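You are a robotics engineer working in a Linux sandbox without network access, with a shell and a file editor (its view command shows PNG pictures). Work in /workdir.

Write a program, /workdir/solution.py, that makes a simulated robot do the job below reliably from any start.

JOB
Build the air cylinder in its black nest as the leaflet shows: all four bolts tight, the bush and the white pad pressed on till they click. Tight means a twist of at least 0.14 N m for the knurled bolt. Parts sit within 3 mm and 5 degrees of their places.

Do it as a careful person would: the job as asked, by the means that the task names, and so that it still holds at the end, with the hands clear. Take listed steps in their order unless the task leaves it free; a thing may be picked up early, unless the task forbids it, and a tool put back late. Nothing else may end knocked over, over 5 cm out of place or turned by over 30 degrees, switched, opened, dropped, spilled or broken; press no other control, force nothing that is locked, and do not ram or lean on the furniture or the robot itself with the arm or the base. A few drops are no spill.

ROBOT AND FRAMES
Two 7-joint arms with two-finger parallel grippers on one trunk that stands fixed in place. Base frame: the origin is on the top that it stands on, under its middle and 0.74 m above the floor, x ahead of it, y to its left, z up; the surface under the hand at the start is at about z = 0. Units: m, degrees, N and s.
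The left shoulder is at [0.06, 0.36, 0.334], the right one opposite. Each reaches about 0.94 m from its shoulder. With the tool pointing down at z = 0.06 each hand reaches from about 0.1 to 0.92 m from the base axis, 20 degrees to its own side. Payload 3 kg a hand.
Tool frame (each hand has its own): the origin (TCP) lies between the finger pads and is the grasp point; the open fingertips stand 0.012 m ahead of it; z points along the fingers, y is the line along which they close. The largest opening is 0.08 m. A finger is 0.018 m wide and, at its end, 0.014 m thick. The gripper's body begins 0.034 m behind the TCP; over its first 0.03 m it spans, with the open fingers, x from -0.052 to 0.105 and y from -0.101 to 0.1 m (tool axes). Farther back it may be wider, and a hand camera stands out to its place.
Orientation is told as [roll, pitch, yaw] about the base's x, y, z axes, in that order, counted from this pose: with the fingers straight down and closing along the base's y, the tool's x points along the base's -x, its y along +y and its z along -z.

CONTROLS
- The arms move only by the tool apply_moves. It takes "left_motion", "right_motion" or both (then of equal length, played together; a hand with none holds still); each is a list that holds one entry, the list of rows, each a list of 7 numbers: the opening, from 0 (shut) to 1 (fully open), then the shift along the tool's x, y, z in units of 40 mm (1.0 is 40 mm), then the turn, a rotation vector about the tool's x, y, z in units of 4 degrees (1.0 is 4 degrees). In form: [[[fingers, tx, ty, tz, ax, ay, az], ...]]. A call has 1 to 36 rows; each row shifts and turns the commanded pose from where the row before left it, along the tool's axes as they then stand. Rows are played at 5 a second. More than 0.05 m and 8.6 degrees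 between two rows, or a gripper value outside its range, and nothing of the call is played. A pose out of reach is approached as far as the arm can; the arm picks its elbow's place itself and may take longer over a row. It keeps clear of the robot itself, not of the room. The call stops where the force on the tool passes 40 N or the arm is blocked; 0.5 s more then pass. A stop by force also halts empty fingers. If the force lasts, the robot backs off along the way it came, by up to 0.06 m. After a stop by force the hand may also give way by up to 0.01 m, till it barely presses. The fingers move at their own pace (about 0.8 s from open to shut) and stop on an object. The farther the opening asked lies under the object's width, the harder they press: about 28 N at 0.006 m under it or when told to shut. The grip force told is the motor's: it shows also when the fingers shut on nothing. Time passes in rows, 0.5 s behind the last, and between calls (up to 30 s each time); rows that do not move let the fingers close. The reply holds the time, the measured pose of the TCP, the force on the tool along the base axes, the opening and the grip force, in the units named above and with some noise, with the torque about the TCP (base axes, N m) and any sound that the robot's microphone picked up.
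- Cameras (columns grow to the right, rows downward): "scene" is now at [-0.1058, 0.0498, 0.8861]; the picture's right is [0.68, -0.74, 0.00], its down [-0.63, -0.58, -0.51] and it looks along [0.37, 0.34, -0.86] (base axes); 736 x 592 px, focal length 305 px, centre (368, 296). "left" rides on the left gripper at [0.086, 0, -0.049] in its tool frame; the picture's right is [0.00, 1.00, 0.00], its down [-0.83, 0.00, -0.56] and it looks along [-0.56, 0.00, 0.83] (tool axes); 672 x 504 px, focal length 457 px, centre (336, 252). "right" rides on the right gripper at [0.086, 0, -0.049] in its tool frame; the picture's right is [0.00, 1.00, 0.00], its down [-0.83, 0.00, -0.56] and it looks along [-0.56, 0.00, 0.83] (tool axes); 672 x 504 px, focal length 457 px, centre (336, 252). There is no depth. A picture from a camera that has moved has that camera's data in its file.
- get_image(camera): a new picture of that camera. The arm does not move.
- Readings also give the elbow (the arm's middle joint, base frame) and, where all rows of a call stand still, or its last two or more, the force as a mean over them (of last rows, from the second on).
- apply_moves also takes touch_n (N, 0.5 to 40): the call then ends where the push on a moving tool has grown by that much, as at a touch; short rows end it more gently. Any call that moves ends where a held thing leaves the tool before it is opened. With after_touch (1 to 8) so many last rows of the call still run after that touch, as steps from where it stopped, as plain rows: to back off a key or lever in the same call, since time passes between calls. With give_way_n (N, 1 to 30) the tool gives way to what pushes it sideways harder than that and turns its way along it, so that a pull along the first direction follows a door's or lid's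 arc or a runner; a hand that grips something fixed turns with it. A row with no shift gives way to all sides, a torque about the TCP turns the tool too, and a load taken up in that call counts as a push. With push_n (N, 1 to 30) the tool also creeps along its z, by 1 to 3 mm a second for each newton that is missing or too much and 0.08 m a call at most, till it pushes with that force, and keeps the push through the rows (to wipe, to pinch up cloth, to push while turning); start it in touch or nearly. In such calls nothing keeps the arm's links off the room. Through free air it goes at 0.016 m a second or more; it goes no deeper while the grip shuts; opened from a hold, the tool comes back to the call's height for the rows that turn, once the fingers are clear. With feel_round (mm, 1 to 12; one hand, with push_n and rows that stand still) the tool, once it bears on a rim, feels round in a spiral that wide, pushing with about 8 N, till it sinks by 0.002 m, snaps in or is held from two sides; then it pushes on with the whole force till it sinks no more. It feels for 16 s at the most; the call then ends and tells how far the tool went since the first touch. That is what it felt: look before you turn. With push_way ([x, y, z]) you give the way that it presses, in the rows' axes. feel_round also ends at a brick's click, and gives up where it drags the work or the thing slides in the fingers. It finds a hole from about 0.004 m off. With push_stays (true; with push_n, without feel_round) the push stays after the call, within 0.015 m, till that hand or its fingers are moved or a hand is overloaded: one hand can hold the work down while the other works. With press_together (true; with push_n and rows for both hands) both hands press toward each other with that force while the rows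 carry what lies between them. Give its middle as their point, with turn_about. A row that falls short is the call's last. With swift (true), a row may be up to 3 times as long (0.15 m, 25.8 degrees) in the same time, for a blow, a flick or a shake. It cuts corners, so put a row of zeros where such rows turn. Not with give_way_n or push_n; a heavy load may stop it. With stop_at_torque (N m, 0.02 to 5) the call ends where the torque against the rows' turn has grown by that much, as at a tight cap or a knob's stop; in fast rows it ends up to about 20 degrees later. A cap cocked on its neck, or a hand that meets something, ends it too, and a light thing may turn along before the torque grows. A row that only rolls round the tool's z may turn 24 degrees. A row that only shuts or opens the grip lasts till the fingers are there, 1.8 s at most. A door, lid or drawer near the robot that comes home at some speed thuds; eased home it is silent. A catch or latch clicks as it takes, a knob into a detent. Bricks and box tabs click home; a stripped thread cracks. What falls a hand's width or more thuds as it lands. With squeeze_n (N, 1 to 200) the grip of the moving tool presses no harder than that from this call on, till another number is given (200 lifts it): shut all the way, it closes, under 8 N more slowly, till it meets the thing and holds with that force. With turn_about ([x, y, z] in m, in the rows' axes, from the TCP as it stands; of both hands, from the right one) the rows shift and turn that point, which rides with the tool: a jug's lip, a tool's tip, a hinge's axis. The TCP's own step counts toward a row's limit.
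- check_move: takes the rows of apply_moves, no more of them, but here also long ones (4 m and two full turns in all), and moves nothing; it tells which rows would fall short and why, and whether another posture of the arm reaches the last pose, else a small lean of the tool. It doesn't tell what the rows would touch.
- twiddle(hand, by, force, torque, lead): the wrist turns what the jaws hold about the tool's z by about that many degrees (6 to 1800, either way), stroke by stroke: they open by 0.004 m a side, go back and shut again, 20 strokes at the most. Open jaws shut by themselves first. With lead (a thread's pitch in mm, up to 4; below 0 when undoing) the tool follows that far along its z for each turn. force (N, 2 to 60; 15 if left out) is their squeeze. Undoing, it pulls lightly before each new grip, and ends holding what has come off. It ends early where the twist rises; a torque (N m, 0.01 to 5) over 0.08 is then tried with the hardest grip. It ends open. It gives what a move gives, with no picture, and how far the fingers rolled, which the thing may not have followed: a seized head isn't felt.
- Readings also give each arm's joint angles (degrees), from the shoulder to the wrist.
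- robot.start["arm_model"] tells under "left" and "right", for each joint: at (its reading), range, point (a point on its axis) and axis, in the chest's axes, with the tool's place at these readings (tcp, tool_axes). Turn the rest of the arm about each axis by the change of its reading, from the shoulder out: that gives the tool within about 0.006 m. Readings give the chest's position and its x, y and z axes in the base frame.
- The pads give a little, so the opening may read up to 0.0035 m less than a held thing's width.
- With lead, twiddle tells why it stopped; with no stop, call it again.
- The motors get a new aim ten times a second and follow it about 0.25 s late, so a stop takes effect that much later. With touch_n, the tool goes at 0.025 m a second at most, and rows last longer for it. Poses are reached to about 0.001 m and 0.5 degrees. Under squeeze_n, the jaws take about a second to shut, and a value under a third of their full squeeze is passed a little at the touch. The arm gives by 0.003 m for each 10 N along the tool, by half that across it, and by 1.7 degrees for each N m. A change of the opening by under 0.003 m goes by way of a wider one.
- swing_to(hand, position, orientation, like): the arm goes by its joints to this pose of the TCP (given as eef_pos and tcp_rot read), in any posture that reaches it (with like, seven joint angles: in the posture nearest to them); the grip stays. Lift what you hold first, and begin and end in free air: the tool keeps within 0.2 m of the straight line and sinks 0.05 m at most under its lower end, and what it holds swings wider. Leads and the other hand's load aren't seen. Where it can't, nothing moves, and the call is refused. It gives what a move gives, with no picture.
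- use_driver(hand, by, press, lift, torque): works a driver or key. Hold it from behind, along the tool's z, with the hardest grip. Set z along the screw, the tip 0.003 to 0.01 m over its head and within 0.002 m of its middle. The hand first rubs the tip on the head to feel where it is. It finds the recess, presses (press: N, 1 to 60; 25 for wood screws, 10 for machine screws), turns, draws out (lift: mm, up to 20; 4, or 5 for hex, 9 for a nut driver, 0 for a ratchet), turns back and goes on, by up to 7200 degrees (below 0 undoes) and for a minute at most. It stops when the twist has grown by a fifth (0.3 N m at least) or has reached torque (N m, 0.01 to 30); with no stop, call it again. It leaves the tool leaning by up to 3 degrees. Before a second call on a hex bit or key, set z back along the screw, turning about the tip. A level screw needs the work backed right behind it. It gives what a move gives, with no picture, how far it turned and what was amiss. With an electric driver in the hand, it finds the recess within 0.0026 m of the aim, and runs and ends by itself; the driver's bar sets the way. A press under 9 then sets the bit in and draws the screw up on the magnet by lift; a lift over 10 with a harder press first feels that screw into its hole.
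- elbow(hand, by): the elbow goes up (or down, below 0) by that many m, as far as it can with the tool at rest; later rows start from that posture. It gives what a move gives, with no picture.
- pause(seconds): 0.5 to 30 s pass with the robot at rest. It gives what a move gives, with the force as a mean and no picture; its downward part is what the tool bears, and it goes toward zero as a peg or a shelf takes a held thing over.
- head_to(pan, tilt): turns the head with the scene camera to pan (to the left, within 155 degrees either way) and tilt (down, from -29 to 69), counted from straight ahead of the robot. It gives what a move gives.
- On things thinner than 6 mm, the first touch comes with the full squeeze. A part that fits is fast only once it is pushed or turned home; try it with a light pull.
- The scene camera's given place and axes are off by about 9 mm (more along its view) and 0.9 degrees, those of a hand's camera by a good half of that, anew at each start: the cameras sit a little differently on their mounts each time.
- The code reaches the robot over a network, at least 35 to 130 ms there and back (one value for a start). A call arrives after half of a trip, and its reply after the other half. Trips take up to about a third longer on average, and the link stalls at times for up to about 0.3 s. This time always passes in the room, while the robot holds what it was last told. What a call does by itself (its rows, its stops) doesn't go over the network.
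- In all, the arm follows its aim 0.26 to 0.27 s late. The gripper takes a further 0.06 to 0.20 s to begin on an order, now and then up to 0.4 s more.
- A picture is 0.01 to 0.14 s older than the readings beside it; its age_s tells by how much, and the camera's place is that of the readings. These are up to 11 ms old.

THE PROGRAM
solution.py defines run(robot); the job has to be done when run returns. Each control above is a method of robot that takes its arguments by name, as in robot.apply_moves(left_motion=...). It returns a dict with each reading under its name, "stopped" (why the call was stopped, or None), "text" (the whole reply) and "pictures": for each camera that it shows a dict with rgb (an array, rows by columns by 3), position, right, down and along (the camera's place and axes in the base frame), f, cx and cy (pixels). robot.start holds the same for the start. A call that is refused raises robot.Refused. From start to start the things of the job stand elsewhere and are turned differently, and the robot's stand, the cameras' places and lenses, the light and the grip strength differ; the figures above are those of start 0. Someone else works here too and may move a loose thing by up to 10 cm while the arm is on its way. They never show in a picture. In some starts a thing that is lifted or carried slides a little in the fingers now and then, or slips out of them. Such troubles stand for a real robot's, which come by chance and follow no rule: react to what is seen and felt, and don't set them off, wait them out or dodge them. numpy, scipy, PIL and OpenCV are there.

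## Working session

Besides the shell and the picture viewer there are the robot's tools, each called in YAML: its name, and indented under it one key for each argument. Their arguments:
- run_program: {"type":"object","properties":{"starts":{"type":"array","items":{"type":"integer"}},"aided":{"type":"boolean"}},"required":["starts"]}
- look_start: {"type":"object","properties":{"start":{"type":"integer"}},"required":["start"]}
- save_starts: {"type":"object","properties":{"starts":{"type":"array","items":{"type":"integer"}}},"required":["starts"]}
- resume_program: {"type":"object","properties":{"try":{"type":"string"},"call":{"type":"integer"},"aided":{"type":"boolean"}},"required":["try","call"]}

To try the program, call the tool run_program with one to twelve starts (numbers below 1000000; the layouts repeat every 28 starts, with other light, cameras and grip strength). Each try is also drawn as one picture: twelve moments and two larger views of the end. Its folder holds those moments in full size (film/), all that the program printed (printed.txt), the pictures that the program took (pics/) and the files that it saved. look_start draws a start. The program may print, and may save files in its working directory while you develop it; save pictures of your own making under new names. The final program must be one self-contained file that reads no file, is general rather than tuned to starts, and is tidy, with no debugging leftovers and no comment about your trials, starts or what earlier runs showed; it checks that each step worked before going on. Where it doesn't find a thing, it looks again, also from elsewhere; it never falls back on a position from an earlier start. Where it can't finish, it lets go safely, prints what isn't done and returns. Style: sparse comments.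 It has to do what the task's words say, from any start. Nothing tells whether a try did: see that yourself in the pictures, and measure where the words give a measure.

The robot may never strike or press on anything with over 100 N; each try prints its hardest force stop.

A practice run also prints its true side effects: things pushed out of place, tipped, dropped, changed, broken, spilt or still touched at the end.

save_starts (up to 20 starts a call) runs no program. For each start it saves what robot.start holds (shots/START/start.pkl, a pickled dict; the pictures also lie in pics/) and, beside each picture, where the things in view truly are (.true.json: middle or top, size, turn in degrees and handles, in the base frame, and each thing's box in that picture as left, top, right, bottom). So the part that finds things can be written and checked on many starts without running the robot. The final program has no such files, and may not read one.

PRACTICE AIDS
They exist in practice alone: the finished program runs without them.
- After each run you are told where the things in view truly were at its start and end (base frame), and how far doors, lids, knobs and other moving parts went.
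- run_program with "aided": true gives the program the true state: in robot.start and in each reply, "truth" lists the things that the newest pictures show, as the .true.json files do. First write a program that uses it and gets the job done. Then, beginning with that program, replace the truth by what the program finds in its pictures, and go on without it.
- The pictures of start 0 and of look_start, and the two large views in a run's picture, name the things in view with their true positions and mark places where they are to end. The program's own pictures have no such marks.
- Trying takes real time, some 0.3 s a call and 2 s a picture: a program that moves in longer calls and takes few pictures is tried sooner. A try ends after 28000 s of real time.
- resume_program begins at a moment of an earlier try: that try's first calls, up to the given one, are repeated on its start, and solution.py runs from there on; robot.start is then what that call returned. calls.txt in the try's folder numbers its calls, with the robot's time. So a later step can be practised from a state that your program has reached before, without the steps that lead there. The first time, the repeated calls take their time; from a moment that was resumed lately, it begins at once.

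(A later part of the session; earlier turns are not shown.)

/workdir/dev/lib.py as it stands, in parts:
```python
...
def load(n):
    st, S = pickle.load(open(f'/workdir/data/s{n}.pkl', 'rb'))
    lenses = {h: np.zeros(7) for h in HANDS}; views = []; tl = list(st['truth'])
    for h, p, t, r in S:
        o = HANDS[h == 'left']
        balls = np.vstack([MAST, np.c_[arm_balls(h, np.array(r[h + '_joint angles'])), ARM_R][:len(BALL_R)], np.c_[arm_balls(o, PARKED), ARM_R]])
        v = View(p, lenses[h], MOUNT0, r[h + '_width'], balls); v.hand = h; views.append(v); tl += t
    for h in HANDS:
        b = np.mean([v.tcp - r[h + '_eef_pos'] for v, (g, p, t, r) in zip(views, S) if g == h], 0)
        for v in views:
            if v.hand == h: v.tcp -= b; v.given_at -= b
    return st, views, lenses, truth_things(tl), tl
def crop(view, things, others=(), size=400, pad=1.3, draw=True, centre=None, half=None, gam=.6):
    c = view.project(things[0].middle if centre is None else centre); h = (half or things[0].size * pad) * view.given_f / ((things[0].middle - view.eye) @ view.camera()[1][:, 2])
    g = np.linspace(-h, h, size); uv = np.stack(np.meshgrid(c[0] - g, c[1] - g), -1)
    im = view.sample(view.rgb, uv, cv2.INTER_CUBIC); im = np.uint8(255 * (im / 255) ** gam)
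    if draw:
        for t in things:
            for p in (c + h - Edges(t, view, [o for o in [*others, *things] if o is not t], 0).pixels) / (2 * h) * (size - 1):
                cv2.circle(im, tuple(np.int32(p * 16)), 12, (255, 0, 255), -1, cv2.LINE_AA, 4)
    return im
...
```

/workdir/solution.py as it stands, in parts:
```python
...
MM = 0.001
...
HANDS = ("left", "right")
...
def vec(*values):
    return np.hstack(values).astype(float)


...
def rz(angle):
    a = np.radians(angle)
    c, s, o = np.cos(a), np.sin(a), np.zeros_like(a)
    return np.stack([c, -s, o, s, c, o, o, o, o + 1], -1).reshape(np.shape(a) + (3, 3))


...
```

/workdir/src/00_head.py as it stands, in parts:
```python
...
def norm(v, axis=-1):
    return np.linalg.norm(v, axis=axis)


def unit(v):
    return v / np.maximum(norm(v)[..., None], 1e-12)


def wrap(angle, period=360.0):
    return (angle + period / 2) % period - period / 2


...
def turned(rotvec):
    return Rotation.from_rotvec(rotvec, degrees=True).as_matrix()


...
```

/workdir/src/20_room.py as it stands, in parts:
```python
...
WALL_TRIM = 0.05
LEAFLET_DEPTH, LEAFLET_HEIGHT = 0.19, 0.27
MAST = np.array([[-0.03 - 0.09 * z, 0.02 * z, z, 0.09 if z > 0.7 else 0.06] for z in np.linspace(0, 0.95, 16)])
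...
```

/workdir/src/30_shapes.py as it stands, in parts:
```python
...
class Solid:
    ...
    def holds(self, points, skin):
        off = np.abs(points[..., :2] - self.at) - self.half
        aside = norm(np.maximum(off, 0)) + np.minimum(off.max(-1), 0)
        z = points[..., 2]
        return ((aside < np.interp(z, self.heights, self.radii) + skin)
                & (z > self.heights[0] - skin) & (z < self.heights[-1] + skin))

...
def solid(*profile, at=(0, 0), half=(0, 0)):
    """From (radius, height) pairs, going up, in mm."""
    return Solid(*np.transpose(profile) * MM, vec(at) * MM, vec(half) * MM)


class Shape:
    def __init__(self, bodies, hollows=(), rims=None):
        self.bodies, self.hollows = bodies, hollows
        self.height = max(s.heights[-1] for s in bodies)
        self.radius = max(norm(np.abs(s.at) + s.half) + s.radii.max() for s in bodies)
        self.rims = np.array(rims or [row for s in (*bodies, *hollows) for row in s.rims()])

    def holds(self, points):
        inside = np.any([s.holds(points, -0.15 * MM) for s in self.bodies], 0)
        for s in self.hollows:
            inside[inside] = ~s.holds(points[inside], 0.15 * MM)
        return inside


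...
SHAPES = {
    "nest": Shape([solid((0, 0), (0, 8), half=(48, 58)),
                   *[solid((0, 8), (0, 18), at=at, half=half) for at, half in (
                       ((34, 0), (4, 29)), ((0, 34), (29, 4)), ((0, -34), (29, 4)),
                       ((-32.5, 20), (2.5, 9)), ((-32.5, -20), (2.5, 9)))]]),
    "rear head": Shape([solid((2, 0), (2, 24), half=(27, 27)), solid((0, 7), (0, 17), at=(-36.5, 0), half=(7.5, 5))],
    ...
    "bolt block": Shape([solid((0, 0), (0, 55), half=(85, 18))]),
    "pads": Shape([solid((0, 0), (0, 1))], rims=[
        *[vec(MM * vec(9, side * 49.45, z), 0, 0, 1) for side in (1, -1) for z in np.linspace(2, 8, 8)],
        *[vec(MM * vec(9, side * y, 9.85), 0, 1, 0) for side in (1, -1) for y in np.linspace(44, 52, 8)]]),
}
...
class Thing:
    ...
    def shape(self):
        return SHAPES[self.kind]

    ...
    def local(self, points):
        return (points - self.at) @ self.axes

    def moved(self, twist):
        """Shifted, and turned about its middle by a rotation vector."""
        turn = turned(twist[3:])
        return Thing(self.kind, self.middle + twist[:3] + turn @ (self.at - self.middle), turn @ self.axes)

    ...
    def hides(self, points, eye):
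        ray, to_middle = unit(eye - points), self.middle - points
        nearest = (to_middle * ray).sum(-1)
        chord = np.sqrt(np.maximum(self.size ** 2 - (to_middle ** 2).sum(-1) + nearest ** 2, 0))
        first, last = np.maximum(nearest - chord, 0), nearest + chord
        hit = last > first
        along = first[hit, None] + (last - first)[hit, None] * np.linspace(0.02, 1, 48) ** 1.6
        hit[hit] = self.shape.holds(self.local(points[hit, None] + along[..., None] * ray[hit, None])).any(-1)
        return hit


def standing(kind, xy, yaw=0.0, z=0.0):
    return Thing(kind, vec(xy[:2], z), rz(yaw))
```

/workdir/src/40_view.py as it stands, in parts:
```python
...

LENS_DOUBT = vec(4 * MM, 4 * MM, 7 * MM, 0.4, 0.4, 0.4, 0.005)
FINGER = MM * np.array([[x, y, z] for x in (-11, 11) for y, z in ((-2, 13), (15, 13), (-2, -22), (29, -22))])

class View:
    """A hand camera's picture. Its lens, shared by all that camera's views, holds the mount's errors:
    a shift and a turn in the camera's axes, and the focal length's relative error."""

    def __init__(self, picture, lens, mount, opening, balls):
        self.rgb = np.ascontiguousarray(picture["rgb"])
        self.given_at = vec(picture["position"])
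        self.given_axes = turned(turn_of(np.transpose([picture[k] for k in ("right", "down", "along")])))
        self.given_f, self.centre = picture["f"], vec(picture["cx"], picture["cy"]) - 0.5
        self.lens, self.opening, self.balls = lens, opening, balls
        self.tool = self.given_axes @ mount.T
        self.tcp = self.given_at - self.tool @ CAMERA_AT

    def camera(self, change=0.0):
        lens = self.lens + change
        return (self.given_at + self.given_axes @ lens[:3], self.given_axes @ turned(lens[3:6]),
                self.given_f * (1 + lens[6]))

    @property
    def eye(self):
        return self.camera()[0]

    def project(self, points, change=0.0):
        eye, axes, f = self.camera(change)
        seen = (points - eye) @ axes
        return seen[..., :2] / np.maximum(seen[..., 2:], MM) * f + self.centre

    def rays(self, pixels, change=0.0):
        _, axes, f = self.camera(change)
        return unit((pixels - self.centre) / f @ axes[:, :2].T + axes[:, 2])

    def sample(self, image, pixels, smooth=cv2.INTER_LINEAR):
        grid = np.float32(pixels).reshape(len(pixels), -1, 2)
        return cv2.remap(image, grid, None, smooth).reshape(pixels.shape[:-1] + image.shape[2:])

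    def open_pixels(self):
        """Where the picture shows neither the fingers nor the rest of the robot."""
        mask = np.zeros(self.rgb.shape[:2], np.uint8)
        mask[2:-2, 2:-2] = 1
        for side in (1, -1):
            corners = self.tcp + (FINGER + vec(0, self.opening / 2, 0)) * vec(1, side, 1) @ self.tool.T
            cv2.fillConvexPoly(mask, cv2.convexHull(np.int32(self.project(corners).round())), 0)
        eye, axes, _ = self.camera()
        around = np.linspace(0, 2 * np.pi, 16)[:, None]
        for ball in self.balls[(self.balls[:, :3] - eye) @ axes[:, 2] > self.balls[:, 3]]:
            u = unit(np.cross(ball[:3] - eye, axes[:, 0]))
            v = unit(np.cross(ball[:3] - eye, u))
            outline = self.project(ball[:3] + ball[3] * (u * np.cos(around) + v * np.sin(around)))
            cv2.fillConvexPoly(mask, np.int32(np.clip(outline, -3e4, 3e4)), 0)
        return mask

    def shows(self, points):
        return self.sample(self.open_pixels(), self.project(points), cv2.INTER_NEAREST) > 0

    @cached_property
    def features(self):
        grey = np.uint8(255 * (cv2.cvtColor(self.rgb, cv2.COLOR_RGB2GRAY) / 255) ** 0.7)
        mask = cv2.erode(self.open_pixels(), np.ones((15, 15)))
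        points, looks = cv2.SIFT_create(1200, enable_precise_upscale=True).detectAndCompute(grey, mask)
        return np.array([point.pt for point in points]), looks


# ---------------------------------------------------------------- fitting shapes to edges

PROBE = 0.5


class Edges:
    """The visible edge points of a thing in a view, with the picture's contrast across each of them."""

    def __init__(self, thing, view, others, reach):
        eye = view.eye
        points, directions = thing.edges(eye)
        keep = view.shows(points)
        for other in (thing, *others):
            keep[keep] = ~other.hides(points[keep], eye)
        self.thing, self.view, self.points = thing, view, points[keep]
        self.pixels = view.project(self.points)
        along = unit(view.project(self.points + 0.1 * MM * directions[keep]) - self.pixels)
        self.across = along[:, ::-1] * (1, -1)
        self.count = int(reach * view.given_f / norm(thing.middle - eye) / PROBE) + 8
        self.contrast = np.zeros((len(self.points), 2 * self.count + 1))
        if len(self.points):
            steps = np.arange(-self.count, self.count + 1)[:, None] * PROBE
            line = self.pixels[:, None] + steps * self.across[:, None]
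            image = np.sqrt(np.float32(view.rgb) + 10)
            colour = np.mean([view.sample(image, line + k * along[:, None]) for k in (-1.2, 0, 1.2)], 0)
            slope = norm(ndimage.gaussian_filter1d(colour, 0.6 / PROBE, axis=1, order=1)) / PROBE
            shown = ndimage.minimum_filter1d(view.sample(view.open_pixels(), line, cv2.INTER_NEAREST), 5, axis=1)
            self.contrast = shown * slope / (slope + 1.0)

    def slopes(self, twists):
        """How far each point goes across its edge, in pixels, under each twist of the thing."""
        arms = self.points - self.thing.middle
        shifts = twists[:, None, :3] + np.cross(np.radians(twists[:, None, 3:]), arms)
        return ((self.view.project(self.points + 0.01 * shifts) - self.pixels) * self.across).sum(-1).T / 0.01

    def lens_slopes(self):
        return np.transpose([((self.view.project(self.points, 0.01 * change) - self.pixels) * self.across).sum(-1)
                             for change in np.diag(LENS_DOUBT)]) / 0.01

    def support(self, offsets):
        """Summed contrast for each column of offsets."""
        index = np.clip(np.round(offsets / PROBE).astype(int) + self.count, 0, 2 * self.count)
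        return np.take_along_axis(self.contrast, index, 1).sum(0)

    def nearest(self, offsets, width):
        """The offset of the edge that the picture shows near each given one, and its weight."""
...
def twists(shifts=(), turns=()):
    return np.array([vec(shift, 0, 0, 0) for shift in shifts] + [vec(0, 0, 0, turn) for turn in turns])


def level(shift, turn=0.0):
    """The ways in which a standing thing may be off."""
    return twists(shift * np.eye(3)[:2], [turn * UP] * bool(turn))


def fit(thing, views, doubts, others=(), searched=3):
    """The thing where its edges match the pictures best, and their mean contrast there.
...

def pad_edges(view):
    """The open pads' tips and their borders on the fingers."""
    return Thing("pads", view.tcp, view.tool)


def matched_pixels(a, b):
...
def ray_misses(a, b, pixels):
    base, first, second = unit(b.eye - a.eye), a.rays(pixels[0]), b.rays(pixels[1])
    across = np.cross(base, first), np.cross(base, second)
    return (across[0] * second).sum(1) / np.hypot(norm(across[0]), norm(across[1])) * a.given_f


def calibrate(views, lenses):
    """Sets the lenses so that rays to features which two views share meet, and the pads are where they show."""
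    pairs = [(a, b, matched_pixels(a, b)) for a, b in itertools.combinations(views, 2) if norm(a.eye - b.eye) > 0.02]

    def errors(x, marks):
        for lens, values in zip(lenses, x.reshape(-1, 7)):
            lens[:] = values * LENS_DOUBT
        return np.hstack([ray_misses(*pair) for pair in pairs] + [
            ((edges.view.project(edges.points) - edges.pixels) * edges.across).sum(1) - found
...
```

```bash
cd /workdir && python - <<'E'
s=open('src/40_view.py').read()
s=s[:s.index('def calibrate')]+'''def adjust(lenses, pairs, scales, marks=(), loose=()):
    """One round of robust least squares on the lenses and on the places of the loose things."""
    def errors(x):
        for lens, values in zip(lenses, x.reshape(-1, 7)):
            lens[:] = values * LENS_DOUBT
        return np.hstack([ray_misses(*pair) for pair in pairs] + [
            ((edges.view.project(edges.points) - edges.pixels) * edges.across).sum(1) for edges in marks])

    x = (np.array(lenses) / LENS_DOUBT).ravel()
    error, doubts = errors(x), level(2 * MM, 2)
    J = np.zeros((len(error), len(x) + 3 * len(loose)))
    J[:, :len(x)] = np.transpose([errors(x + change / 100) - error for change in np.eye(len(x))]) * 100
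    ends = np.cumsum([sum(pair[2].shape[1] for pair in pairs)] + [len(edges.points) for edges in marks])
    rows = [slice(*limits) for limits in zip(ends, ends[1:])]
    for edges, row in zip(marks, rows):
        if edges.thing in loose:
            J[row, len(x) + 3 * loose.index(edges.thing):][:, :3] = edges.slopes(doubts)
    start, step = np.r_[x, np.zeros(3 * len(loose))], np.zeros(J.shape[1])
    for scale in np.repeat(scales, 6):
        weight = scale ** 2 / (scale ** 2 + (error + J @ step) ** 2) ** 2
        for edges, row in zip(marks, rows):
            found, weight[row] = edges.nearest(J[row] @ step, scale)
            error[row] = -found
        step = -np.linalg.solve(8 * J.T * weight @ J + np.eye(len(step)), 8 * J.T * weight @ error + start)
    errors(x + step[:len(x)])
    return [thing.moved(change @ doubts) for thing, change in zip(loose, step[len(x):].reshape(-1, 3))]


def calibrate(views, lenses, things=()):
    """Sets the lenses so that rays to shared features meet, and the pads and the things show where they are."""
    pairs = [(a, b, matched_pixels(a, b)) for a, b in itertools.combinations(views, 2) if norm(a.eye - b.eye) > 0.02]
    if not things:
        adjust(lenses, pairs, (12, 6, 3, 1.5))
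        for lens in lenses:
            lens[:3] += np.median([
                (view.tcp - fit(pads_in(view), [view], twists(4 * MM * view.given_axes.T))[0].at) @ view.given_axes
                for view in views if view.lens is lens], 0)
    for _ in range(2):
        marks = [Edges(pads_in(view), view) for view in views]
        marks += [Edges(thing, view, things) for thing in things for view in views]
        things = adjust(lenses, pairs, (2, 1), [edges for edges in marks if len(edges.points) > 8], things)


'''
s=s.replace("def pad_edges","def pads_in").replace("def __init__(self, thing, view, others, reach):","def __init__(self, thing, view, others=(), reach=0.0):")
s=s.replace('''        keep = view.shows(points)
        for other in (thing, *others):
''','''        mask = view.open_pixels(fingers=thing.kind == "pads")
        keep = view.sample(mask, view.project(points), cv2.INTER_NEAREST) > 0
        for other in {thing, *others}:
''')
s=s.replace("view.sample(view.open_pixels(), line,","view.sample(mask, line,")
s=s.replace('''    def open_pixels(self):
        """Where the picture shows neither the fingers nor the rest of the robot."""''','''    def open_pixels(self, fingers=False):
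        """Where the robot is not in the picture's way."""''').replace('''        for side in (1, -1):
            corners''','''        for side in () if fingers else (1, -1):
            corners''')
a=s.index('    def lens_slopes'); b=s.index('    def support')
s=s[:a]+s[b:]
s=s.replace('''            image = np.sqrt(np.float32(view.rgb) + 10)
''','').replace("view.sample(image, line + k","view.sample(view.tones, line + k")
s=s.replace('''        self.given_at = vec(''','''        self.tones = np.sqrt(np.float32(self.rgb) + 10)
        self.given_at = vec(''')
s=s.replace("        hit = last > first\n","")
open('src/40_view.py','w').write(s)
s=open('src/30_shapes.py').read()
s=s.replace("        hit = last > first\n","        hit = last > first\n        if not hit.any():\n            return hit\n")
open('src/30_shapes.py','w').write(s)
E
cat > /tmp/t.py <<'E'
exec(open('/workdir/dev/lib.py').read())
U=[1e3,1e3,1e3,1,1,1,100]
for n in map(int,sys.argv[1:]):
    st, views, lenses, things, tl = load(n); t0=time.time()
    L,T=pickle.load(open(f'/workdir/data/ba{n}.pkl','rb'))
    calibrate(views,list(lenses.values())); one={h:lenses[h].copy() for h in HANDS}
    things=[fit(t,views,level(.003,3*('head' in t.kind)),things)[0] for t in things if t.kind not in('bolt','spring','bolt block')]
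    calibrate(views,list(lenses.values()),things)
    pickle.dump(lenses,open(f'/workdir/data/cal{n}.pkl','wb'))
    print(n,0,0,*np.round(np.r_[(lenses['left']-L['left'])*U,(lenses['right']-L['right'])*U,(lenses['left']-one['left'])*U,(lenses['right']-one['right'])*U, lenses['left'][6]*100,lenses['right'][6]*100,time.time()-t0],3))
E
export OMP_NUM_THREADS=1; (python /tmp/t.py $(seq 0 13) >/tmp/o1 &  python /tmp/t.py $(seq 14 27) >/tmp/o2; wait); cat /tmp/o1 /tmp/o2 | python -c "
import numpy as np,sys
np.set_printoptions(suppress=True, precision=2, linewidth=250)
a=np.loadtxt(sys.stdin); print(a[:,1:3].min(0),a[:,1:3].mean(0))
for k in range(5): b=a[:,3+7*k:10+7*k]; print(b.mean(0),b.std(0),np.abs(b).max(0))"; cp /tmp/t.py dev/calall.py
```

```text
[0. 0.] [0. 0.]
[-0.01  0.25  0.83  0.03  0.    0.   -0.21] [1.05 0.75 1.93 0.09 0.12 0.02 0.45] [3.24 2.04 6.34 0.25 0.37 0.05 1.46]
[ 0.35  0.03 -0.01  0.   -0.04  0.    0.01] [1.61 1.23 3.37 0.15 0.17 0.02 0.78] [ 5.62  4.19 12.07  0.51  0.56  0.09  2.59]
[ 0.21  0.1   0.37  0.   -0.03  0.   -0.15] [1.03 0.58 1.65 0.07 0.13 0.02 0.44] [5.57 3.11 8.93 0.37 0.69 0.08 2.38]
[-0.34  0.25  0.68  0.02  0.03  0.01 -0.18] [1.27 0.74 2.06 0.08 0.14 0.04 0.48] [5.51 2.94 8.56 0.31 0.63 0.17 1.89]
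[-0.12  0.14  4.79] [0.46 0.53 0.65] [1.32 2.05 6.23]
```

```bash
cd /workdir && cat /tmp/o1 /tmp/o2 | python -c "
import numpy as np,sys
np.set_printoptions(suppress=True, precision=1, linewidth=250)
a=np.loadtxt(sys.stdin); print(a[:,[0,3,4,5,9,10,11,12,16,19,23,26,30,31,32]])"
```

```text
[[  0.    0.4  -0.6   0.8  -0.2   0.    0.5   0.1   0.    0.1  -0.1   0.   -0.   -0.1   0. ]
 [  1.   -0.8  -0.2  -1.7   0.4  -0.1   0.9   2.4  -0.5   0.1  -0.1   0.    0.    0.1   0.1]
 [  2.   -0.2   0.7   0.3  -0.1   0.3  -1.2  -2.5   0.6  -0.    0.   -0.1   0.1  -0.    0.1]
 [  3.    3.2   1.6   5.   -1.2  -0.4   0.4   0.2  -0.   -0.1   0.   -0.    0.   -1.2   0.2]
 [  4.   -0.5  -0.9   0.7  -0.2   3.7  -0.9   8.8  -2.1   0.    0.    1.1  -0.2   0.2   0.2]
 [  5.   -0.2   0.2   0.4  -0.1  -0.4  -0.   -0.8   0.2   0.2  -0.2   0.2  -0.2   0.1   0. ]
 [  6.   -0.1  -0.   -0.3   0.   -0.2   0.1   2.1  -0.4   0.1  -0.1  -0.    0.    0.1   0.1]
 [  7.    0.2   0.1  -0.1  -0.   -0.5  -1.7  -3.5   0.9   0.1  -0.2   0.   -0.   -0.    0.1]
 [  8.   -0.2   0.6   0.2  -0.   -0.5  -0.   -0.3   0.1   0.1  -0.1   0.1  -0.1   0.    0. ]
 [  9.   -2.6   1.7   3.7  -0.9   0.4   0.6  -0.7   0.2  -0.1   0.   -0.    0.1  -1.1   0.2]
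 [ 10.    0.2  -0.7  -2.6   0.6  -0.   -0.6  -2.2   0.5   0.2  -0.2   0.2  -0.2  -0.   -0.1]
 [ 11.   -0.5  -0.2   0.   -0.   -0.   -0.3  -1.    0.3   0.1  -0.1   0.1  -0.1   0.1   0.1]
 [ 12.   -0.8   0.4   1.   -0.2  -0.6   0.5   2.3  -0.4  -0.1   0.1  -0.2   0.2   0.    0.2]
 [ 13.    0.3   0.3   0.5  -0.2   0.5   0.4   2.5  -0.6   0.   -0.1   0.1  -0.1   0.2   0.1]
 [ 14.   -0.   -0.   -1.8   0.4  -0.5  -0.8  -2.3   0.6   0.1  -0.1   0.3  -0.1   0.2   0.2]
 [ 15.   -0.6  -0.1  -0.7   0.2   0.7  -1.2  -2.6   0.7   0.2  -0.1   7.4  -1.8   0.1   0.9]
 [ 16.   -2.4   2.    6.3  -1.5   0.2   1.1   1.4  -0.3  -0.1   0.   -0.    0.   -1.3   0.1]
 [ 17.   -0.1   0.    0.1  -0.   -0.1   0.    0.4  -0.1   0.1  -0.1   0.   -0.    0.1   0. ]
 [ 18.    0.7   0.2   1.2  -0.3   0.2   0.3   1.4  -0.4  -0.    0.    8.6  -1.9   0.2  -0.1]
 [ 19.    0.4  -0.3  -0.8   0.2   0.4   0.3  -0.5   0.1   0.1  -0.1   0.2  -0.1   0.1   0.1]
 [ 20.   -0.1   0.6   1.2  -0.3  -0.4  -0.9   0.    0.1   0.   -0.   -0.    0.1   0.1   0.2]
 [ 21.    0.6   0.8   2.7  -0.7  -3.7   4.2  -0.7   0.4   0.2  -0.1  -0.2   0.2   0.    0.4]
 [ 22.    0.7  -0.1   0.5  -0.1   5.6  -3.  -12.1   2.6   8.9  -2.4   1.3  -0.5   0.4   2.1]
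 [ 23.   -0.5  -1.2  -0.7   0.2   3.6   1.5   4.1  -1.1   0.   -0.1   0.1  -0.1   0.   -1.7]
 [ 24.    1.7   0.8   3.2  -0.8   0.7  -0.3  -2.    0.4   0.1  -0.1   0.1  -0.1  -1.3  -0. ]
 [ 25.    0.1   0.2   1.   -0.2  -0.1  -0.3   1.4  -0.3   0.1  -0.1   0.1  -0.1   0.    0. ]
 [ 26.    0.3   1.2   0.6  -0.1   0.2   0.6   2.   -0.5   0.1  -0.1  -0.    0.    0.1   0.1]
 [ 27.    0.3  -0.1   2.4  -0.6   0.9   0.9   2.   -0.5   0.   -0.   -0.   -0.   -0.1   0. ]]
```

```bash
cd /workdir && python - <<'E'
s=open('src/40_view.py').read()
s=s.replace(", 0.4, 0.005)",", 0.4)").replace("reshape(-1, 7)","reshape(-1, 6)").replace("given_f","f")
s=s.replace('''    def camera(self, change=0.0):
        lens = self.lens + change
        return (self.given_at + self.given_axes @ lens[:3], self.given_axes @ turned(lens[3:6]),
                self.f * (1 + lens[6]))

    @property
    def eye(self):
        return self.camera()[0]

    def project(self, points, change=0.0):
        eye, axes, f = self.camera(change)
        seen = (points - eye) @ axes
        return seen[..., :2] / np.maximum(seen[..., 2:], MM) * f + self.centre

    def rays(self, pixels, change=0.0):
        _, axes, f = self.camera(change)
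        return unit((pixels - self.centre) / f @ axes[:, :2].T + axes[:, 2])
''','''    @property
    def eye(self):
        return self.given_at + self.given_axes @ self.lens[:3]

    @property
    def axes(self):
        return self.given_axes @ turned(self.lens[3:])

    def project(self, points):
        seen = (points - self.eye) @ self.axes
        return seen[..., :2] / np.maximum(seen[..., 2:], MM) * self.f + self.centre

    def rays(self, pixels):
        axes = self.axes
        return unit((pixels - self.centre) / self.f @ axes[:, :2].T + axes[:, 2])
''').replace("eye, axes, _ = self.camera()","eye, axes = self.eye, self.axes")
s=s.replace('''holds the mount's errors:
    a shift and a turn in the camera's axes, and the focal length's relative error."""''','''holds the mount's error:
    a shift and a turn in the camera's axes."""''').replace("twists(4 * MM * view.given_axes.T)","twists(2.2 * MM * view.given_axes.T)")
open('src/40_view.py','w').write(s)
s=open('dev/lib.py').read().replace("np.zeros(7)","np.zeros(6)").replace("given_f","f").replace("view.camera()[1]","view.axes")
open('dev/lib.py','w').write(s)
E
cat > dev/calall.py <<'E'
exec(open('/workdir/dev/lib.py').read())
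U=[1e3,1e3,1e3,1,1,1]
for n in map(int,sys.argv[1:]):
    st, views, lenses, things, tl = load(n); t0=time.time(); L=list(lenses.values())
    pairs = [(a, b, matched_pixels(a, b)) for a, b in itertools.combinations(views, 2) if norm(a.eye - b.eye) > 0.02]
    adjust(L,pairs,(12,6,3,1.5)); c0=np.array(L)
    calibrate(views,L); c1=np.array(L)
    things=[fit(t,views,level(.003,3*('head' in t.kind)),things)[0] for t in things if t.kind not in('bolt','spring','bolt block')]
    calibrate(views,L,things); c2=np.array(L)
    pickle.dump(lenses,open(f'/workdir/data/cal{n}.pkl','wb'))
    for _ in range(2): things=adjust(L,pairs,(2,1),[e for e in [Edges(t,v,things) for t in things for v in views] if len(e.points)>8],things)
    c3=np.array(L)
    for k in (0,1): print(n,views[6*k].f,0,*np.round(np.r_[(c0-c2)[k]*U,(c1-c2)[k]*U,(c3-c2)[k]*U],3))
E
export OMP_NUM_THREADS=1; (python dev/calall.py $(seq 0 13) >/tmp/o1 &  python dev/calall.py $(seq 14 27) >/tmp/o2; wait); cat /tmp/o1 /tmp/o2 | python -c "
import numpy as np,sys
np.set_printoptions(suppress=True, precision=2, linewidth=250)
a=np.loadtxt(sys.stdin); print(a[:,1:3].min(0),a[:,1:3].max(0))
for k in range(3): b=a[:,3+6*k:9+6*k]; print(b.mean(0),b.std(0),np.abs(b).max(0))"
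```

```text
[457.4   0. ] [457.4   0. ]
[ 0.32 -0.76  0.49 -0.07 -0.03 -0.01] [1.4  1.41 0.43 0.16 0.16 0.04] [4.04 4.03 1.49 0.41 0.46 0.13]
[ 0.04 -0.06 -0.01  0.01 -0.   -0.  ] [0.36 0.72 0.13 0.1  0.04 0.02] [2.67 5.4  0.89 0.69 0.29 0.07]
[-0.01  0.15  0.11  0.02  0.   -0.01] [0.46 0.49 0.19 0.06 0.05 0.02] [1.42 1.36 0.49 0.17 0.14 0.05]
```

```bash
cd /workdir && sed -i 's/twists(2.2 \* MM \* view.given_axes.T)/twists(PAD_DOUBT * view.given_axes.T)/; s/^def pads_in/PAD_DOUBT = MM * np.array([[5], [6], [1.5]])\n\n\ndef pads_in/' src/40_view.py && sed -i 's/side \* 49.45/side * 49.4/; s/side \* y, 9.85/side * y, 9.75/' src/30_shapes.py
export OMP_NUM_THREADS=1; (python dev/calall.py $(seq 0 13) >/tmp/o1 &  python dev/calall.py $(seq 14 27) >/tmp/o2; wait); cat /tmp/o1 /tmp/o2 | python -c "
import numpy as np,sys
np.set_printoptions(suppress=True, precision=2, linewidth=250)
a=np.loadtxt(sys.stdin)
for k in range(3): b=a[:,3+6*k:9+6*k]; print(b.mean(0),b.std(0),np.abs(b).max(0))"
cat >> dev/lib.py <<'E'
def loadc(n):
    st, views, lenses, things, tl = load(n)
    for h, l in pickle.load(open(f'/workdir/data/cal{n}.pkl', 'rb')).items(): lenses[h][:] = l
    return st, views, lenses, things, tl
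E
cat > /tmp/t.py <<'E'
exec(open('/workdir/dev/lib.py').read())
TOP={'rear head':(.025,.024),'cushion ring':(.009,.010),'barrel':(.0176,.07),'piston':(.011,.014),'magnet ring':(.010,.009),'spring':(.0097,.038),'front head':(.018,.022),'bush':(.0087,.021),'bolt':(.005,.122),'wiper ring':(.008,.009),'pad':(.006,.021),'bolt block':(.012,.055)}
D={k:[] for k in [*TOP,'wall','paper','wood']}; W=[]
def feat(c,ref):
    l=np.log((c+8.)/(ref+8.)); return np.stack([l[...,0]-l[...,1],l[...,2]-l[...,1],l[...,1]],-1)
for n in range(28):
    st, views, lenses, things, tl = loadc(n)
    things=[fit(t,views,level(.003,3*('head' in t.kind)),things)[0] for t in things]
    wall=[t for t in tl if t['name']=='spark guard'][0]['centre'][1]+.707
    P=np.stack(np.meshgrid(np.arange(.1,.42,.01),np.arange(-.5,.53,.01),[0.]),-1).reshape(-1,3); w=[]
    for v in views:
        c=v.sample(v.rgb,v.project(P))[v.shows(P)]; ref=np.median(c,0); w.append(feat(ref,np.array([100,100,100])))
        D['wood']+=list(feat(c[::40],ref))
        Q=np.array([[x,wall,.05] for x in np.arange(.1,.45,.02)]); s=v.shows(Q)
        if s.sum()>4: D['wall'].append(feat(np.median(v.sample(v.rgb,v.project(Q))[s],0),ref))
        Q=np.array([[.53,y,.04] for y in wall-np.arange(.15,.45,.005)]); s=v.shows(Q)
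        if s.sum()>24: D['paper'].append(feat(np.median(v.sample(v.rgb,v.project(Q))[s],0),ref))
        for t in things:
            r,z=TOP[t.kind]; a=np.linspace(0,6.28,16); Q=t.at+np.c_[r*np.cos(a),r*np.sin(a),z+0*a]
            if v.shows(Q).all(): D[t.kind].append(feat(np.median(v.sample(v.rgb,v.project(Q)),0),ref))
    w=np.array(w); W.append(np.r_[w[:6].mean(0),w[:6].std(0),w[6:].mean(0)])
W=np.array(W); print(W.mean(0),W.min(0),W.max(0))
for k,a in D.items(): print(k.ljust(14),*np.percentile(a,[3,15,50,85,97],axis=0).T)
E
python /tmp/t.py
```

```text
[ 0.34 -0.89  0.5  -0.08 -0.03 -0.01] [1.39 1.38 0.43 0.16 0.16 0.04] [4.03 4.15 1.5  0.41 0.46 0.13]
[-0.01  0.04 -0.02  0.02  0.   -0.  ] [0.03 0.04 0.05 0.02 0.01 0.02] [0.1  0.18 0.2  0.07 0.03 0.06]
[ 0.    0.02  0.12  0.    0.   -0.01] [0.43 0.46 0.19 0.05 0.05 0.01] [1.08 1.28 0.51 0.15 0.13 0.05]
[ 0.25 -0.43 -0.18  0.01  0.03  0.09  0.25 -0.43 -0.14] [ 0.19 -0.54 -0.42  0.01  0.02  0.05  0.19 -0.53 -0.3 ] [ 0.29 -0.35  0.13  0.02  0.04  0.13  0.35 -0.35  0.08]
rear head      [-1.04 -1.02 -0.98 -0.91 -0.81] [0.86 0.92 0.96 1.   1.04] [-1.31 -0.99 -0.6  -0.22  0.34]
cushion ring   [-0.03 -0.02  0.    0.02  0.04] [-1.68 -1.58 -1.41 -0.97 -0.74] [-0.11  0.09  0.36  0.48  0.57]
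barrel         [-0.26 -0.25 -0.22 -0.21 -0.19] [0.3  0.32 0.37 0.42 0.47] [-0.02  0.1   0.27  0.76  0.92]
piston         [-0.26 -0.24 -0.22 -0.2  -0.18] [0.24 0.3  0.35 0.41 0.44] [-0.41 -0.21  0.17  0.45  0.87]
magnet ring    [-0.22 -0.21 -0.19 -0.17 -0.15] [0.29 0.32 0.36 0.41 0.44] [-1.29 -1.07 -0.84 -0.66 -0.49]
spring         [-1.13 -1.03 -0.9  -0.7  -0.42] [-0.51 -0.4  -0.31 -0.2  -0.1 ] [-0.6  -0.41 -0.2   0.07  0.33]
front head     [-0.28 -0.26 -0.24 -0.22 -0.2 ] [0.29 0.32 0.38 0.43 0.49] [-0.12  0.09  0.58  0.91  1.03]
bush           [0.01 0.1  0.19 0.23 0.25] [-0.56 -0.5  -0.41 -0.26 -0.19] [-0.83 -0.55 -0.22  0.44  0.73]
bolt           [-0.29 -0.26 -0.22 -0.19 -0.15] [0.28 0.33 0.39 0.44 0.51] [-1.94 -1.86 -1.72 -1.48 -0.85]
wiper ring     [0.58 0.67 0.91 1.04 1.11] [0.12 0.18 0.25 0.3  0.33] [-1.17 -1.01 -0.75 -0.44 -0.29]
pad            [-0.26 -0.25 -0.23 -0.22 -0.2 ] [0.3  0.32 0.36 0.41 0.45] [0.35 0.48 0.64 0.76 0.86]
bolt block     [-0.03 -0.02  0.    0.02  0.04] [-0.1  -0.07 -0.02  0.04  0.08] [-0.48 -0.24 -0.11  0.02  0.15]
wall           [-0.41 -0.39 -0.37 -0.35 -0.34] [0.03 0.04 0.08 0.13 0.17] [-0.93 -0.81 -0.68 -0.48 -0.36]
paper          [-0.26 -0.25 -0.23 -0.2  -0.19] [0.29 0.31 0.36 0.43 0.45] [0.38 0.48 0.6  0.72 0.82]
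wood           [-0.28 -0.14 -0.01  0.03  0.08] [-0.16 -0.07  0.02  0.28  0.47] [-1.38 -0.51  0.01  0.27  0.43]
```

```bash
cd /workdir && python - <<'E'
s=open('src/40_view.py').read()
s=s[:s.index('def adjust')]+'''def adjust(lenses, pairs, scales, marks=()):
    """One round of robust least squares on the lenses."""
    found = [edges.nearest(np.zeros(len(edges.points)), 2.0)[0] for edges in marks]

    def errors(x):
        for lens, values in zip(lenses, x.reshape(-1, 6)):
            lens[:] = values * LENS_DOUBT
        return np.hstack([ray_misses(*pair) for pair in pairs] + [
            ((edges.view.project(edges.points) - edges.pixels) * edges.across).sum(1) - offsets
            for edges, offsets in zip(marks, found)])

    x = (np.array(lenses) / LENS_DOUBT).ravel()
    error, step = errors(x), np.zeros(len(x))
    J = np.transpose([errors(x + change / 100) - error for change in np.eye(len(x))]) * 100
    for scale in np.repeat(scales, 6):
        weight = 8 * scale ** 2 / (scale ** 2 + (error + J @ step) ** 2) ** 2
        step = -np.linalg.solve(J.T * weight @ J + np.eye(len(x)), J.T * weight @ error + x)
    errors(x + step)


def calibrate(views, lenses):
    """Sets the lenses so that rays to shared features meet and the pads show where they are."""
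    pairs = [(a, b, matched_pixels(a, b)) for a, b in itertools.combinations(views, 2) if norm(a.eye - b.eye) > 0.02]
    adjust(lenses, pairs, (12, 6, 3, 1.5))
    for lens in lenses:
        lens[:3] += np.median([
            (view.tcp - fit(pads_in(view), [view], twists(PAD_DOUBT * view.given_axes.T))[0].at) @ view.given_axes
            for view in views if view.lens is lens], 0)
    for _ in range(2):
        adjust(lenses, pairs, (2, 1), [Edges(pads_in(view), view) for view in views])


'''
s=s.replace('''    @cached_property
    def features(self):''','''    @cached_property
    def tints(self):
        """Logarithms of red over green, blue over green and green, counted from the table's wood."""
        spots = grid((0.1, 0.42), (-0.55, 0.55), 0.005).reshape(-1, 3)
        logs = np.log(cv2.GaussianBlur(np.float32(self.rgb), (0, 0), 0.7) + 8)
        tints = logs[..., [0, 2, 1]] - logs[..., 1:2] * np.float32([1, 1, 0])
        seen = self.sample(tints, self.project(spots))[self.shows(spots)]
        seen = np.vstack([seen, tints[::40, ::40].reshape(-1, 3)])
        return tints - np.float32(np.median([WOOD_TINT, *seen[norm((seen - WOOD_TINT)[:, :2]) < 0.2]], 0))

    def colour(self, name):
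        """How well each pixel has that colour, from 0 to 1."""
        low, high = np.float32(COLOURS[name]).T
        inside = np.minimum(self.tints - low, high - self.tints) / np.float32([0.05, 0.1, 0.3])
        return np.clip(np.minimum(np.minimum(inside[..., 0], inside[..., 1]), inside[..., 2]) + 0.5, 0, 1)

    @cached_property
    def features(self):''')
s=s.replace('''

class View:''','''WOOD_TINT = vec(0.25, -0.44, 4.5)
COLOURS = {
    "wood": ((-0.1, 0.11), (-0.24, 0.17), (-1.3, 0.8)),
    "blue": ((-3, -0.55), (0.6, 3), (-3, 3)),
    "yellow": ((-0.15, 0.12), (-3, -0.55), (-1, 3)),
    "green": ((-3, -0.3), (-3, -0.04), (-1.6, 3)),
    "copper": ((0.05, 0.45), (-0.8, -0.2), (-1.6, 3)),
    "red": ((0.45, 3), (-0.1, 1), (-3, 3)),
    "light": ((-0.36, -0.13), (0.2, 0.6), (-0.45, 3)),
    "dark": ((-0.36, -0.09), (0.18, 0.65), (-4, -0.3)),
}


def grid(xs, ys, step, z=0.0):
    x, y = np.meshgrid(np.arange(*xs, step), np.arange(*ys, step), indexing="ij")
    return np.stack([x, y, np.full_like(x, z)], -1)


class View:''',1)
s=s.replace("grid = np.float32(pixels).reshape(len(pixels), -1, 2)","rows = np.float32(pixels).reshape(len(pixels), -1, 2)").replace("cv2.remap(image, grid,","cv2.remap(image, rows,")
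open('src/40_view.py','w').write(s)
s=open('src/30_shapes.py').read()
s=s.replace('''    "pads": Shape(''','''    "leaflet": Shape([solid((0, 0), (0, 4), at=(4, 0), half=(4, LEAFLET_WIDTH / MM / 2))]),
    "pads": Shape(''')
open('src/30_shapes.py','w').write(s)
s=open('src/20_room.py').read()
s=s.replace("LEAFLET_DEPTH, LEAFLET_HEIGHT = 0.19, 0.27","LEAFLET_WIDTH, LEAFLET_DEPTH, LEAFLET_HEIGHT = 0.42, 0.19, 0.27")
open('src/20_room.py','w').write(s)
E
cat > src/50_find.py <<'E'
# ---------------------------------------------------------------- finding things

# Each kind's colour, the height in mm at which its outline is sought, and the yaws to try.
LOOKS = {
    "leaflet": ("light", 3, np.arange(-10, 11)),
    "nest": ("dark", 7, np.arange(-90, 90, 6)),
    "rear head": ("blue", 23, np.arange(0, 90, 6)),
    "front head": ("light", 21, np.arange(0, 90, 6)),
    "bolt": ("dark", 121, [0]),
    "cushion ring": ("yellow", 9, [0]),
    "wiper ring": ("red", 8, [0]),
    "spring": ("green", 30, [0]),
    "bush": ("copper", 20, [0]),
    "magnet ring": ("dark", 8, [0]),
    "pad": ("light", 20, [0]),
    "barrel": ("light", 69, [0]),
    "piston": ("light", 13, [0]),
}
BOLT_FOOT = 6 * MM
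CELL = 1.5 * MM


def unhidden(view, leaflets):
    """Pixels that show neither the robot nor a leaflet."""
    mask = view.open_pixels()
    for leaflet in leaflets:
        face = grid((0, 1.01), (-0.51, 0.52), 0.034)[..., [0, 1, 0]].reshape(-1, 3)
        face = leaflet.at + face * (LEAFLET_DEPTH, LEAFLET_WIDTH, LEAFLET_HEIGHT) @ leaflet.axes.T
        face = face[(face - view.eye) @ view.axes[:, 2] > 0.02]
        if len(face):
            cv2.fillConvexPoly(mask, cv2.convexHull(np.int32(view.project(face))), 0)
    return mask


def colour_share(views, name, points, leaflets=()):
    """The share of the views that have the colour at each point."""
    total, count = np.zeros((2, *points.shape[:-1]), np.float32)
    for view in views:
        pixels = view.project(points)
        shown = view.sample(unhidden(view, leaflets), pixels, cv2.INTER_NEAREST)
        total += shown * view.sample(view.colour(name), pixels)
        count += shown
    return total / np.maximum(count, min(len(views), 3) / 2 + 0.5)


def stencil(kind, yaw):
    """Weights that add up a colour inside the kind's outline and take it off around the outline."""
    shape = SHAPES[kind]
    reach = (int(shape.radius / CELL) + 5) * CELL
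    points = grid((-reach, reach + CELL / 2), (-reach, reach + CELL / 2), CELL, LOOKS[kind][1] * MM) @ rz(yaw)
    face, outline = shape.holds(points), shape.bodies[0].holds(points, 0)
    around = ndimage.binary_dilation(outline, iterations=4) & ~outline
    return np.float32(face / face.sum() - around / around.sum())


def candidates(kind, views, xs, ys, leaflets=(), others=(), count=3, foot=0.0):
    """Places within a range where a standing thing of that kind seems to be, as (merit, thing), best first."""
    colour, height, yaws = LOOKS[kind]
    points = grid(xs, ys, CELL, foot + height * MM)
    share = colour_share(views, colour, points, leaflets)
    response, best_yaw = np.zeros((2, *share.shape))
    for yaw in yaws:
        this = cv2.filter2D(share, -1, stencil(kind, yaw))
        best_yaw[this > response] = yaw
        response = np.maximum(response, this)
    for other in others:
        response[other.shape.bodies[0].holds(other.local(points) * (1, 1, 0), 5 * MM)] = 0
    found = []
    while len(found) < count and response.max() > 0.12:
        peak = np.unravel_index(response.argmax(), response.shape)
        turns = {"nest": (0, 180), "rear head": (0, 90, 180, 270)}.get(kind, (0,))
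        guesses = [standing(kind, points[peak], best_yaw[peak] + turn, foot) for turn in turns]
        if kind == "rear head":
            port = MM * grid((-41, -31), (-4, 4.1), 1, 15)
            guesses = [max(guesses, key=lambda head: -colour_share(views, "wood", head.at + port @ head.axes.T).mean()
                           - colour_share(views, "blue", head.at + port @ head.axes.T).mean())]
        doubts = level(3 * MM, (yaws[1] - yaws[0]) * 0.7 if len(yaws) > 1 else 0)
        thing, contrast = max((fit(guess, views, doubts, others) for guess in guesses), key=lambda pair: pair[1])
        found.append((response[peak] * contrast ** 2, thing, response[peak], contrast))
        response[norm((points - thing.at)[..., :2]) < 1.5 * thing.shape.radius] = 0
    return sorted(found, key=lambda pair: -pair[0])


def table_edge(views):
    """How far to the left the table's wood is seen to go."""
    points = grid((0.1, 0.45), (0.4, 1.0), 2 * MM)
    wood = sum(view.sample(view.colour("wood") * view.open_pixels(), view.project(points)) > 0.8 for view in views)
    rows = np.count_nonzero(wood, 0) > 20
    return points[0, np.argmin(np.append(rows, False)) - 1, 1] if rows[0] else 0.0


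E
cat > dev/det.py <<'E'
exec(open('/workdir/dev/lib.py').read())
for n in map(int,sys.argv[1:]):
    st, views, lenses, things, tl = loadc(n); t0=time.time()
    wall=[t for t in tl if t['name']=='spark guard'][0]['centre'][1]+.707
    w=table_edge(views[:6]); out={'wall':w-wall}
    c=candidates('leaflet',views,(.3,.65),(-.75,w),count=3); out['leaflet']=[(x[0],*x[2:],*x[1].at[:2],x[1].yaw) for x in c]
    out['lt']=sorted({(*t['centre'][:2],t['yaw']) for t in tl if t['name']=='leaflet'})
    leaf=[x[1] for x in c[:2]]; known=[]
    for k in list(LOOKS)[1:]:
        m=4 if k=='bolt' else 1
        c=candidates(k,views,(.02,.62),(-.3 if k=='nest' else known[0].at[1]-.52,w),leaf,known,m+2,BOLT_FOOT*(k=='bolt'))
        known+=[x[1] for x in c[:m]]
        T=[t for t in things if t.kind==k] or known[:1]
        out[k]=[(x[0],*x[2:],min(norm(t.at-x[1].at) for t in T)*1000, wrap(x[1].yaw-T[0].yaw*(k!='nest'),90 if k=='front head' else 360)*(k in('nest','rear head','front head'))) for x in c]
    out['t']=time.time()-t0; out['known']=[(t.kind,t.at,t.yaw) for t in leaf+known]; out['w']=w
    pickle.dump(out,open(f'/workdir/data/det{n}.pkl','wb'))
E
cat > dev/detsum.py <<'E'
exec(open('/workdir/dev/lib.py').read())
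O=[pickle.load(open(f'/workdir/data/det{n}.pkl','rb')) for n in range(28)]
print('wall',np.array([o['wall'] for o in O])*1000,'t',np.mean([o['t'] for o in O]))
E=[];B=[]
for o in O:
    for c in o['leaflet']:
        t=min(o['lt'],key=lambda t:abs(t[1]-c[4])); e=[*c[:3],(c[3]-t[0])*1000,(c[4]-t[1])*1000,c[5]-t[2]-90]
        (E if abs(e[3]+95)<15 and abs(e[4])<100 else B).append(e)
print('leaf',len(E),np.min(E,0),np.max(E,0),'false',np.max(B,0) if B else 0)
for k in list(LOOKS)[1:]:
    m=4 if k=='bolt' else 1
    good=np.array([c for o in O for c in o[k] if c[3]<4]); bad=np.array([c for o in O for c in o[k] if c[3]>=4]+[[0]*5])
    print(k.ljust(13),len(good),'min',good.min(0)[:3].round(3).tolist(),'med',np.median(good,0)[:3],'err',np.abs(good).max(0)[3:],'false',bad.max(0)[:3].round(3).tolist(),'wrong',[n for n,o in enumerate(O) if len(o[k])<m or any(c[3]>4 or abs(c[4])>9 for c in o[k][:m])])
E
export OMP_NUM_THREADS=1; (python dev/det.py $(seq 0 13) &  python dev/det.py $(seq 14 27) ; wait); python dev/detsum.py
```

```text
wall [-6. -6. -6. -2. -6. -6. -6. -6. -6. -8. -8. -6. -4. -6. -8. -6. -6. -6. -8. -8. -4. -8. -8. -6. -6. -8. -8. -8.] t 11.70659533568791
leaf 45 [  0.03   0.25   0.32 -96.8   -6.55  -0.33] [  0.15   0.58   0.53 -94.8   87.53   0.66] false [  0.09   0.44   0.47 -76.5  317.5    1.44]
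nest          28 min [0.082, 0.897, 0.291] med [0.12 0.96 0.35] err [0.   0.16] false [0.015, 0.39, 0.202] wrong []
rear head     28 min [0.055, 0.621, 0.299] med [0.15 0.81 0.42] err [1.51 0.52] false [0, 0, 0] wrong []
front head    28 min [0.135, 0.777, 0.392] med [0.23 0.87 0.52] err [1.69 0.5 ] false [0.012, 0.558, 0.215] wrong []
bolt          112 min [0.032, 0.371, 0.252] med [0.08 0.69 0.33] err [1.98 0.  ] false [0.015, 0.419, 0.219] wrong []
cushion ring  28 min [0.137, 0.676, 0.444] med [0.2  0.82 0.51] err [1.34 0.  ] false [0.033, 0.427, 0.303] wrong []
wiper ring    28 min [0.113, 0.791, 0.364] med [0.18 0.82 0.46] err [1.2 0. ] false [0.035, 0.527, 0.282] wrong []
spring        28 min [0.043, 0.407, 0.325] med [0.08 0.44 0.43] err [3.92 0.  ] false [0.026, 0.372, 0.301] wrong []
bush          28 min [0.096, 0.387, 0.367] med [0.14 0.68 0.49] err [1.13 0.  ] false [0.007, 0.363, 0.148] wrong []
magnet ring   28 min [0.097, 0.633, 0.364] med [0.19 0.82 0.48] err [1.26 0.  ] false [0.035, 0.475, 0.31] wrong []
pad           28 min [0.151, 0.698, 0.413] med [0.2  0.83 0.5 ] err [1.32 0.  ] false [0.058, 0.544, 0.34] wrong []
barrel        28 min [0.042, 0.427, 0.308] med [0.19 0.83 0.48] err [1.48 0.  ] false [0.009, 0.33, 0.219] wrong []
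piston        28 min [0.053, 0.487, 0.323] med [0.15 0.78 0.45] err [1.27 0.  ] false [0.029, 0.522, 0.261] wrong []
```

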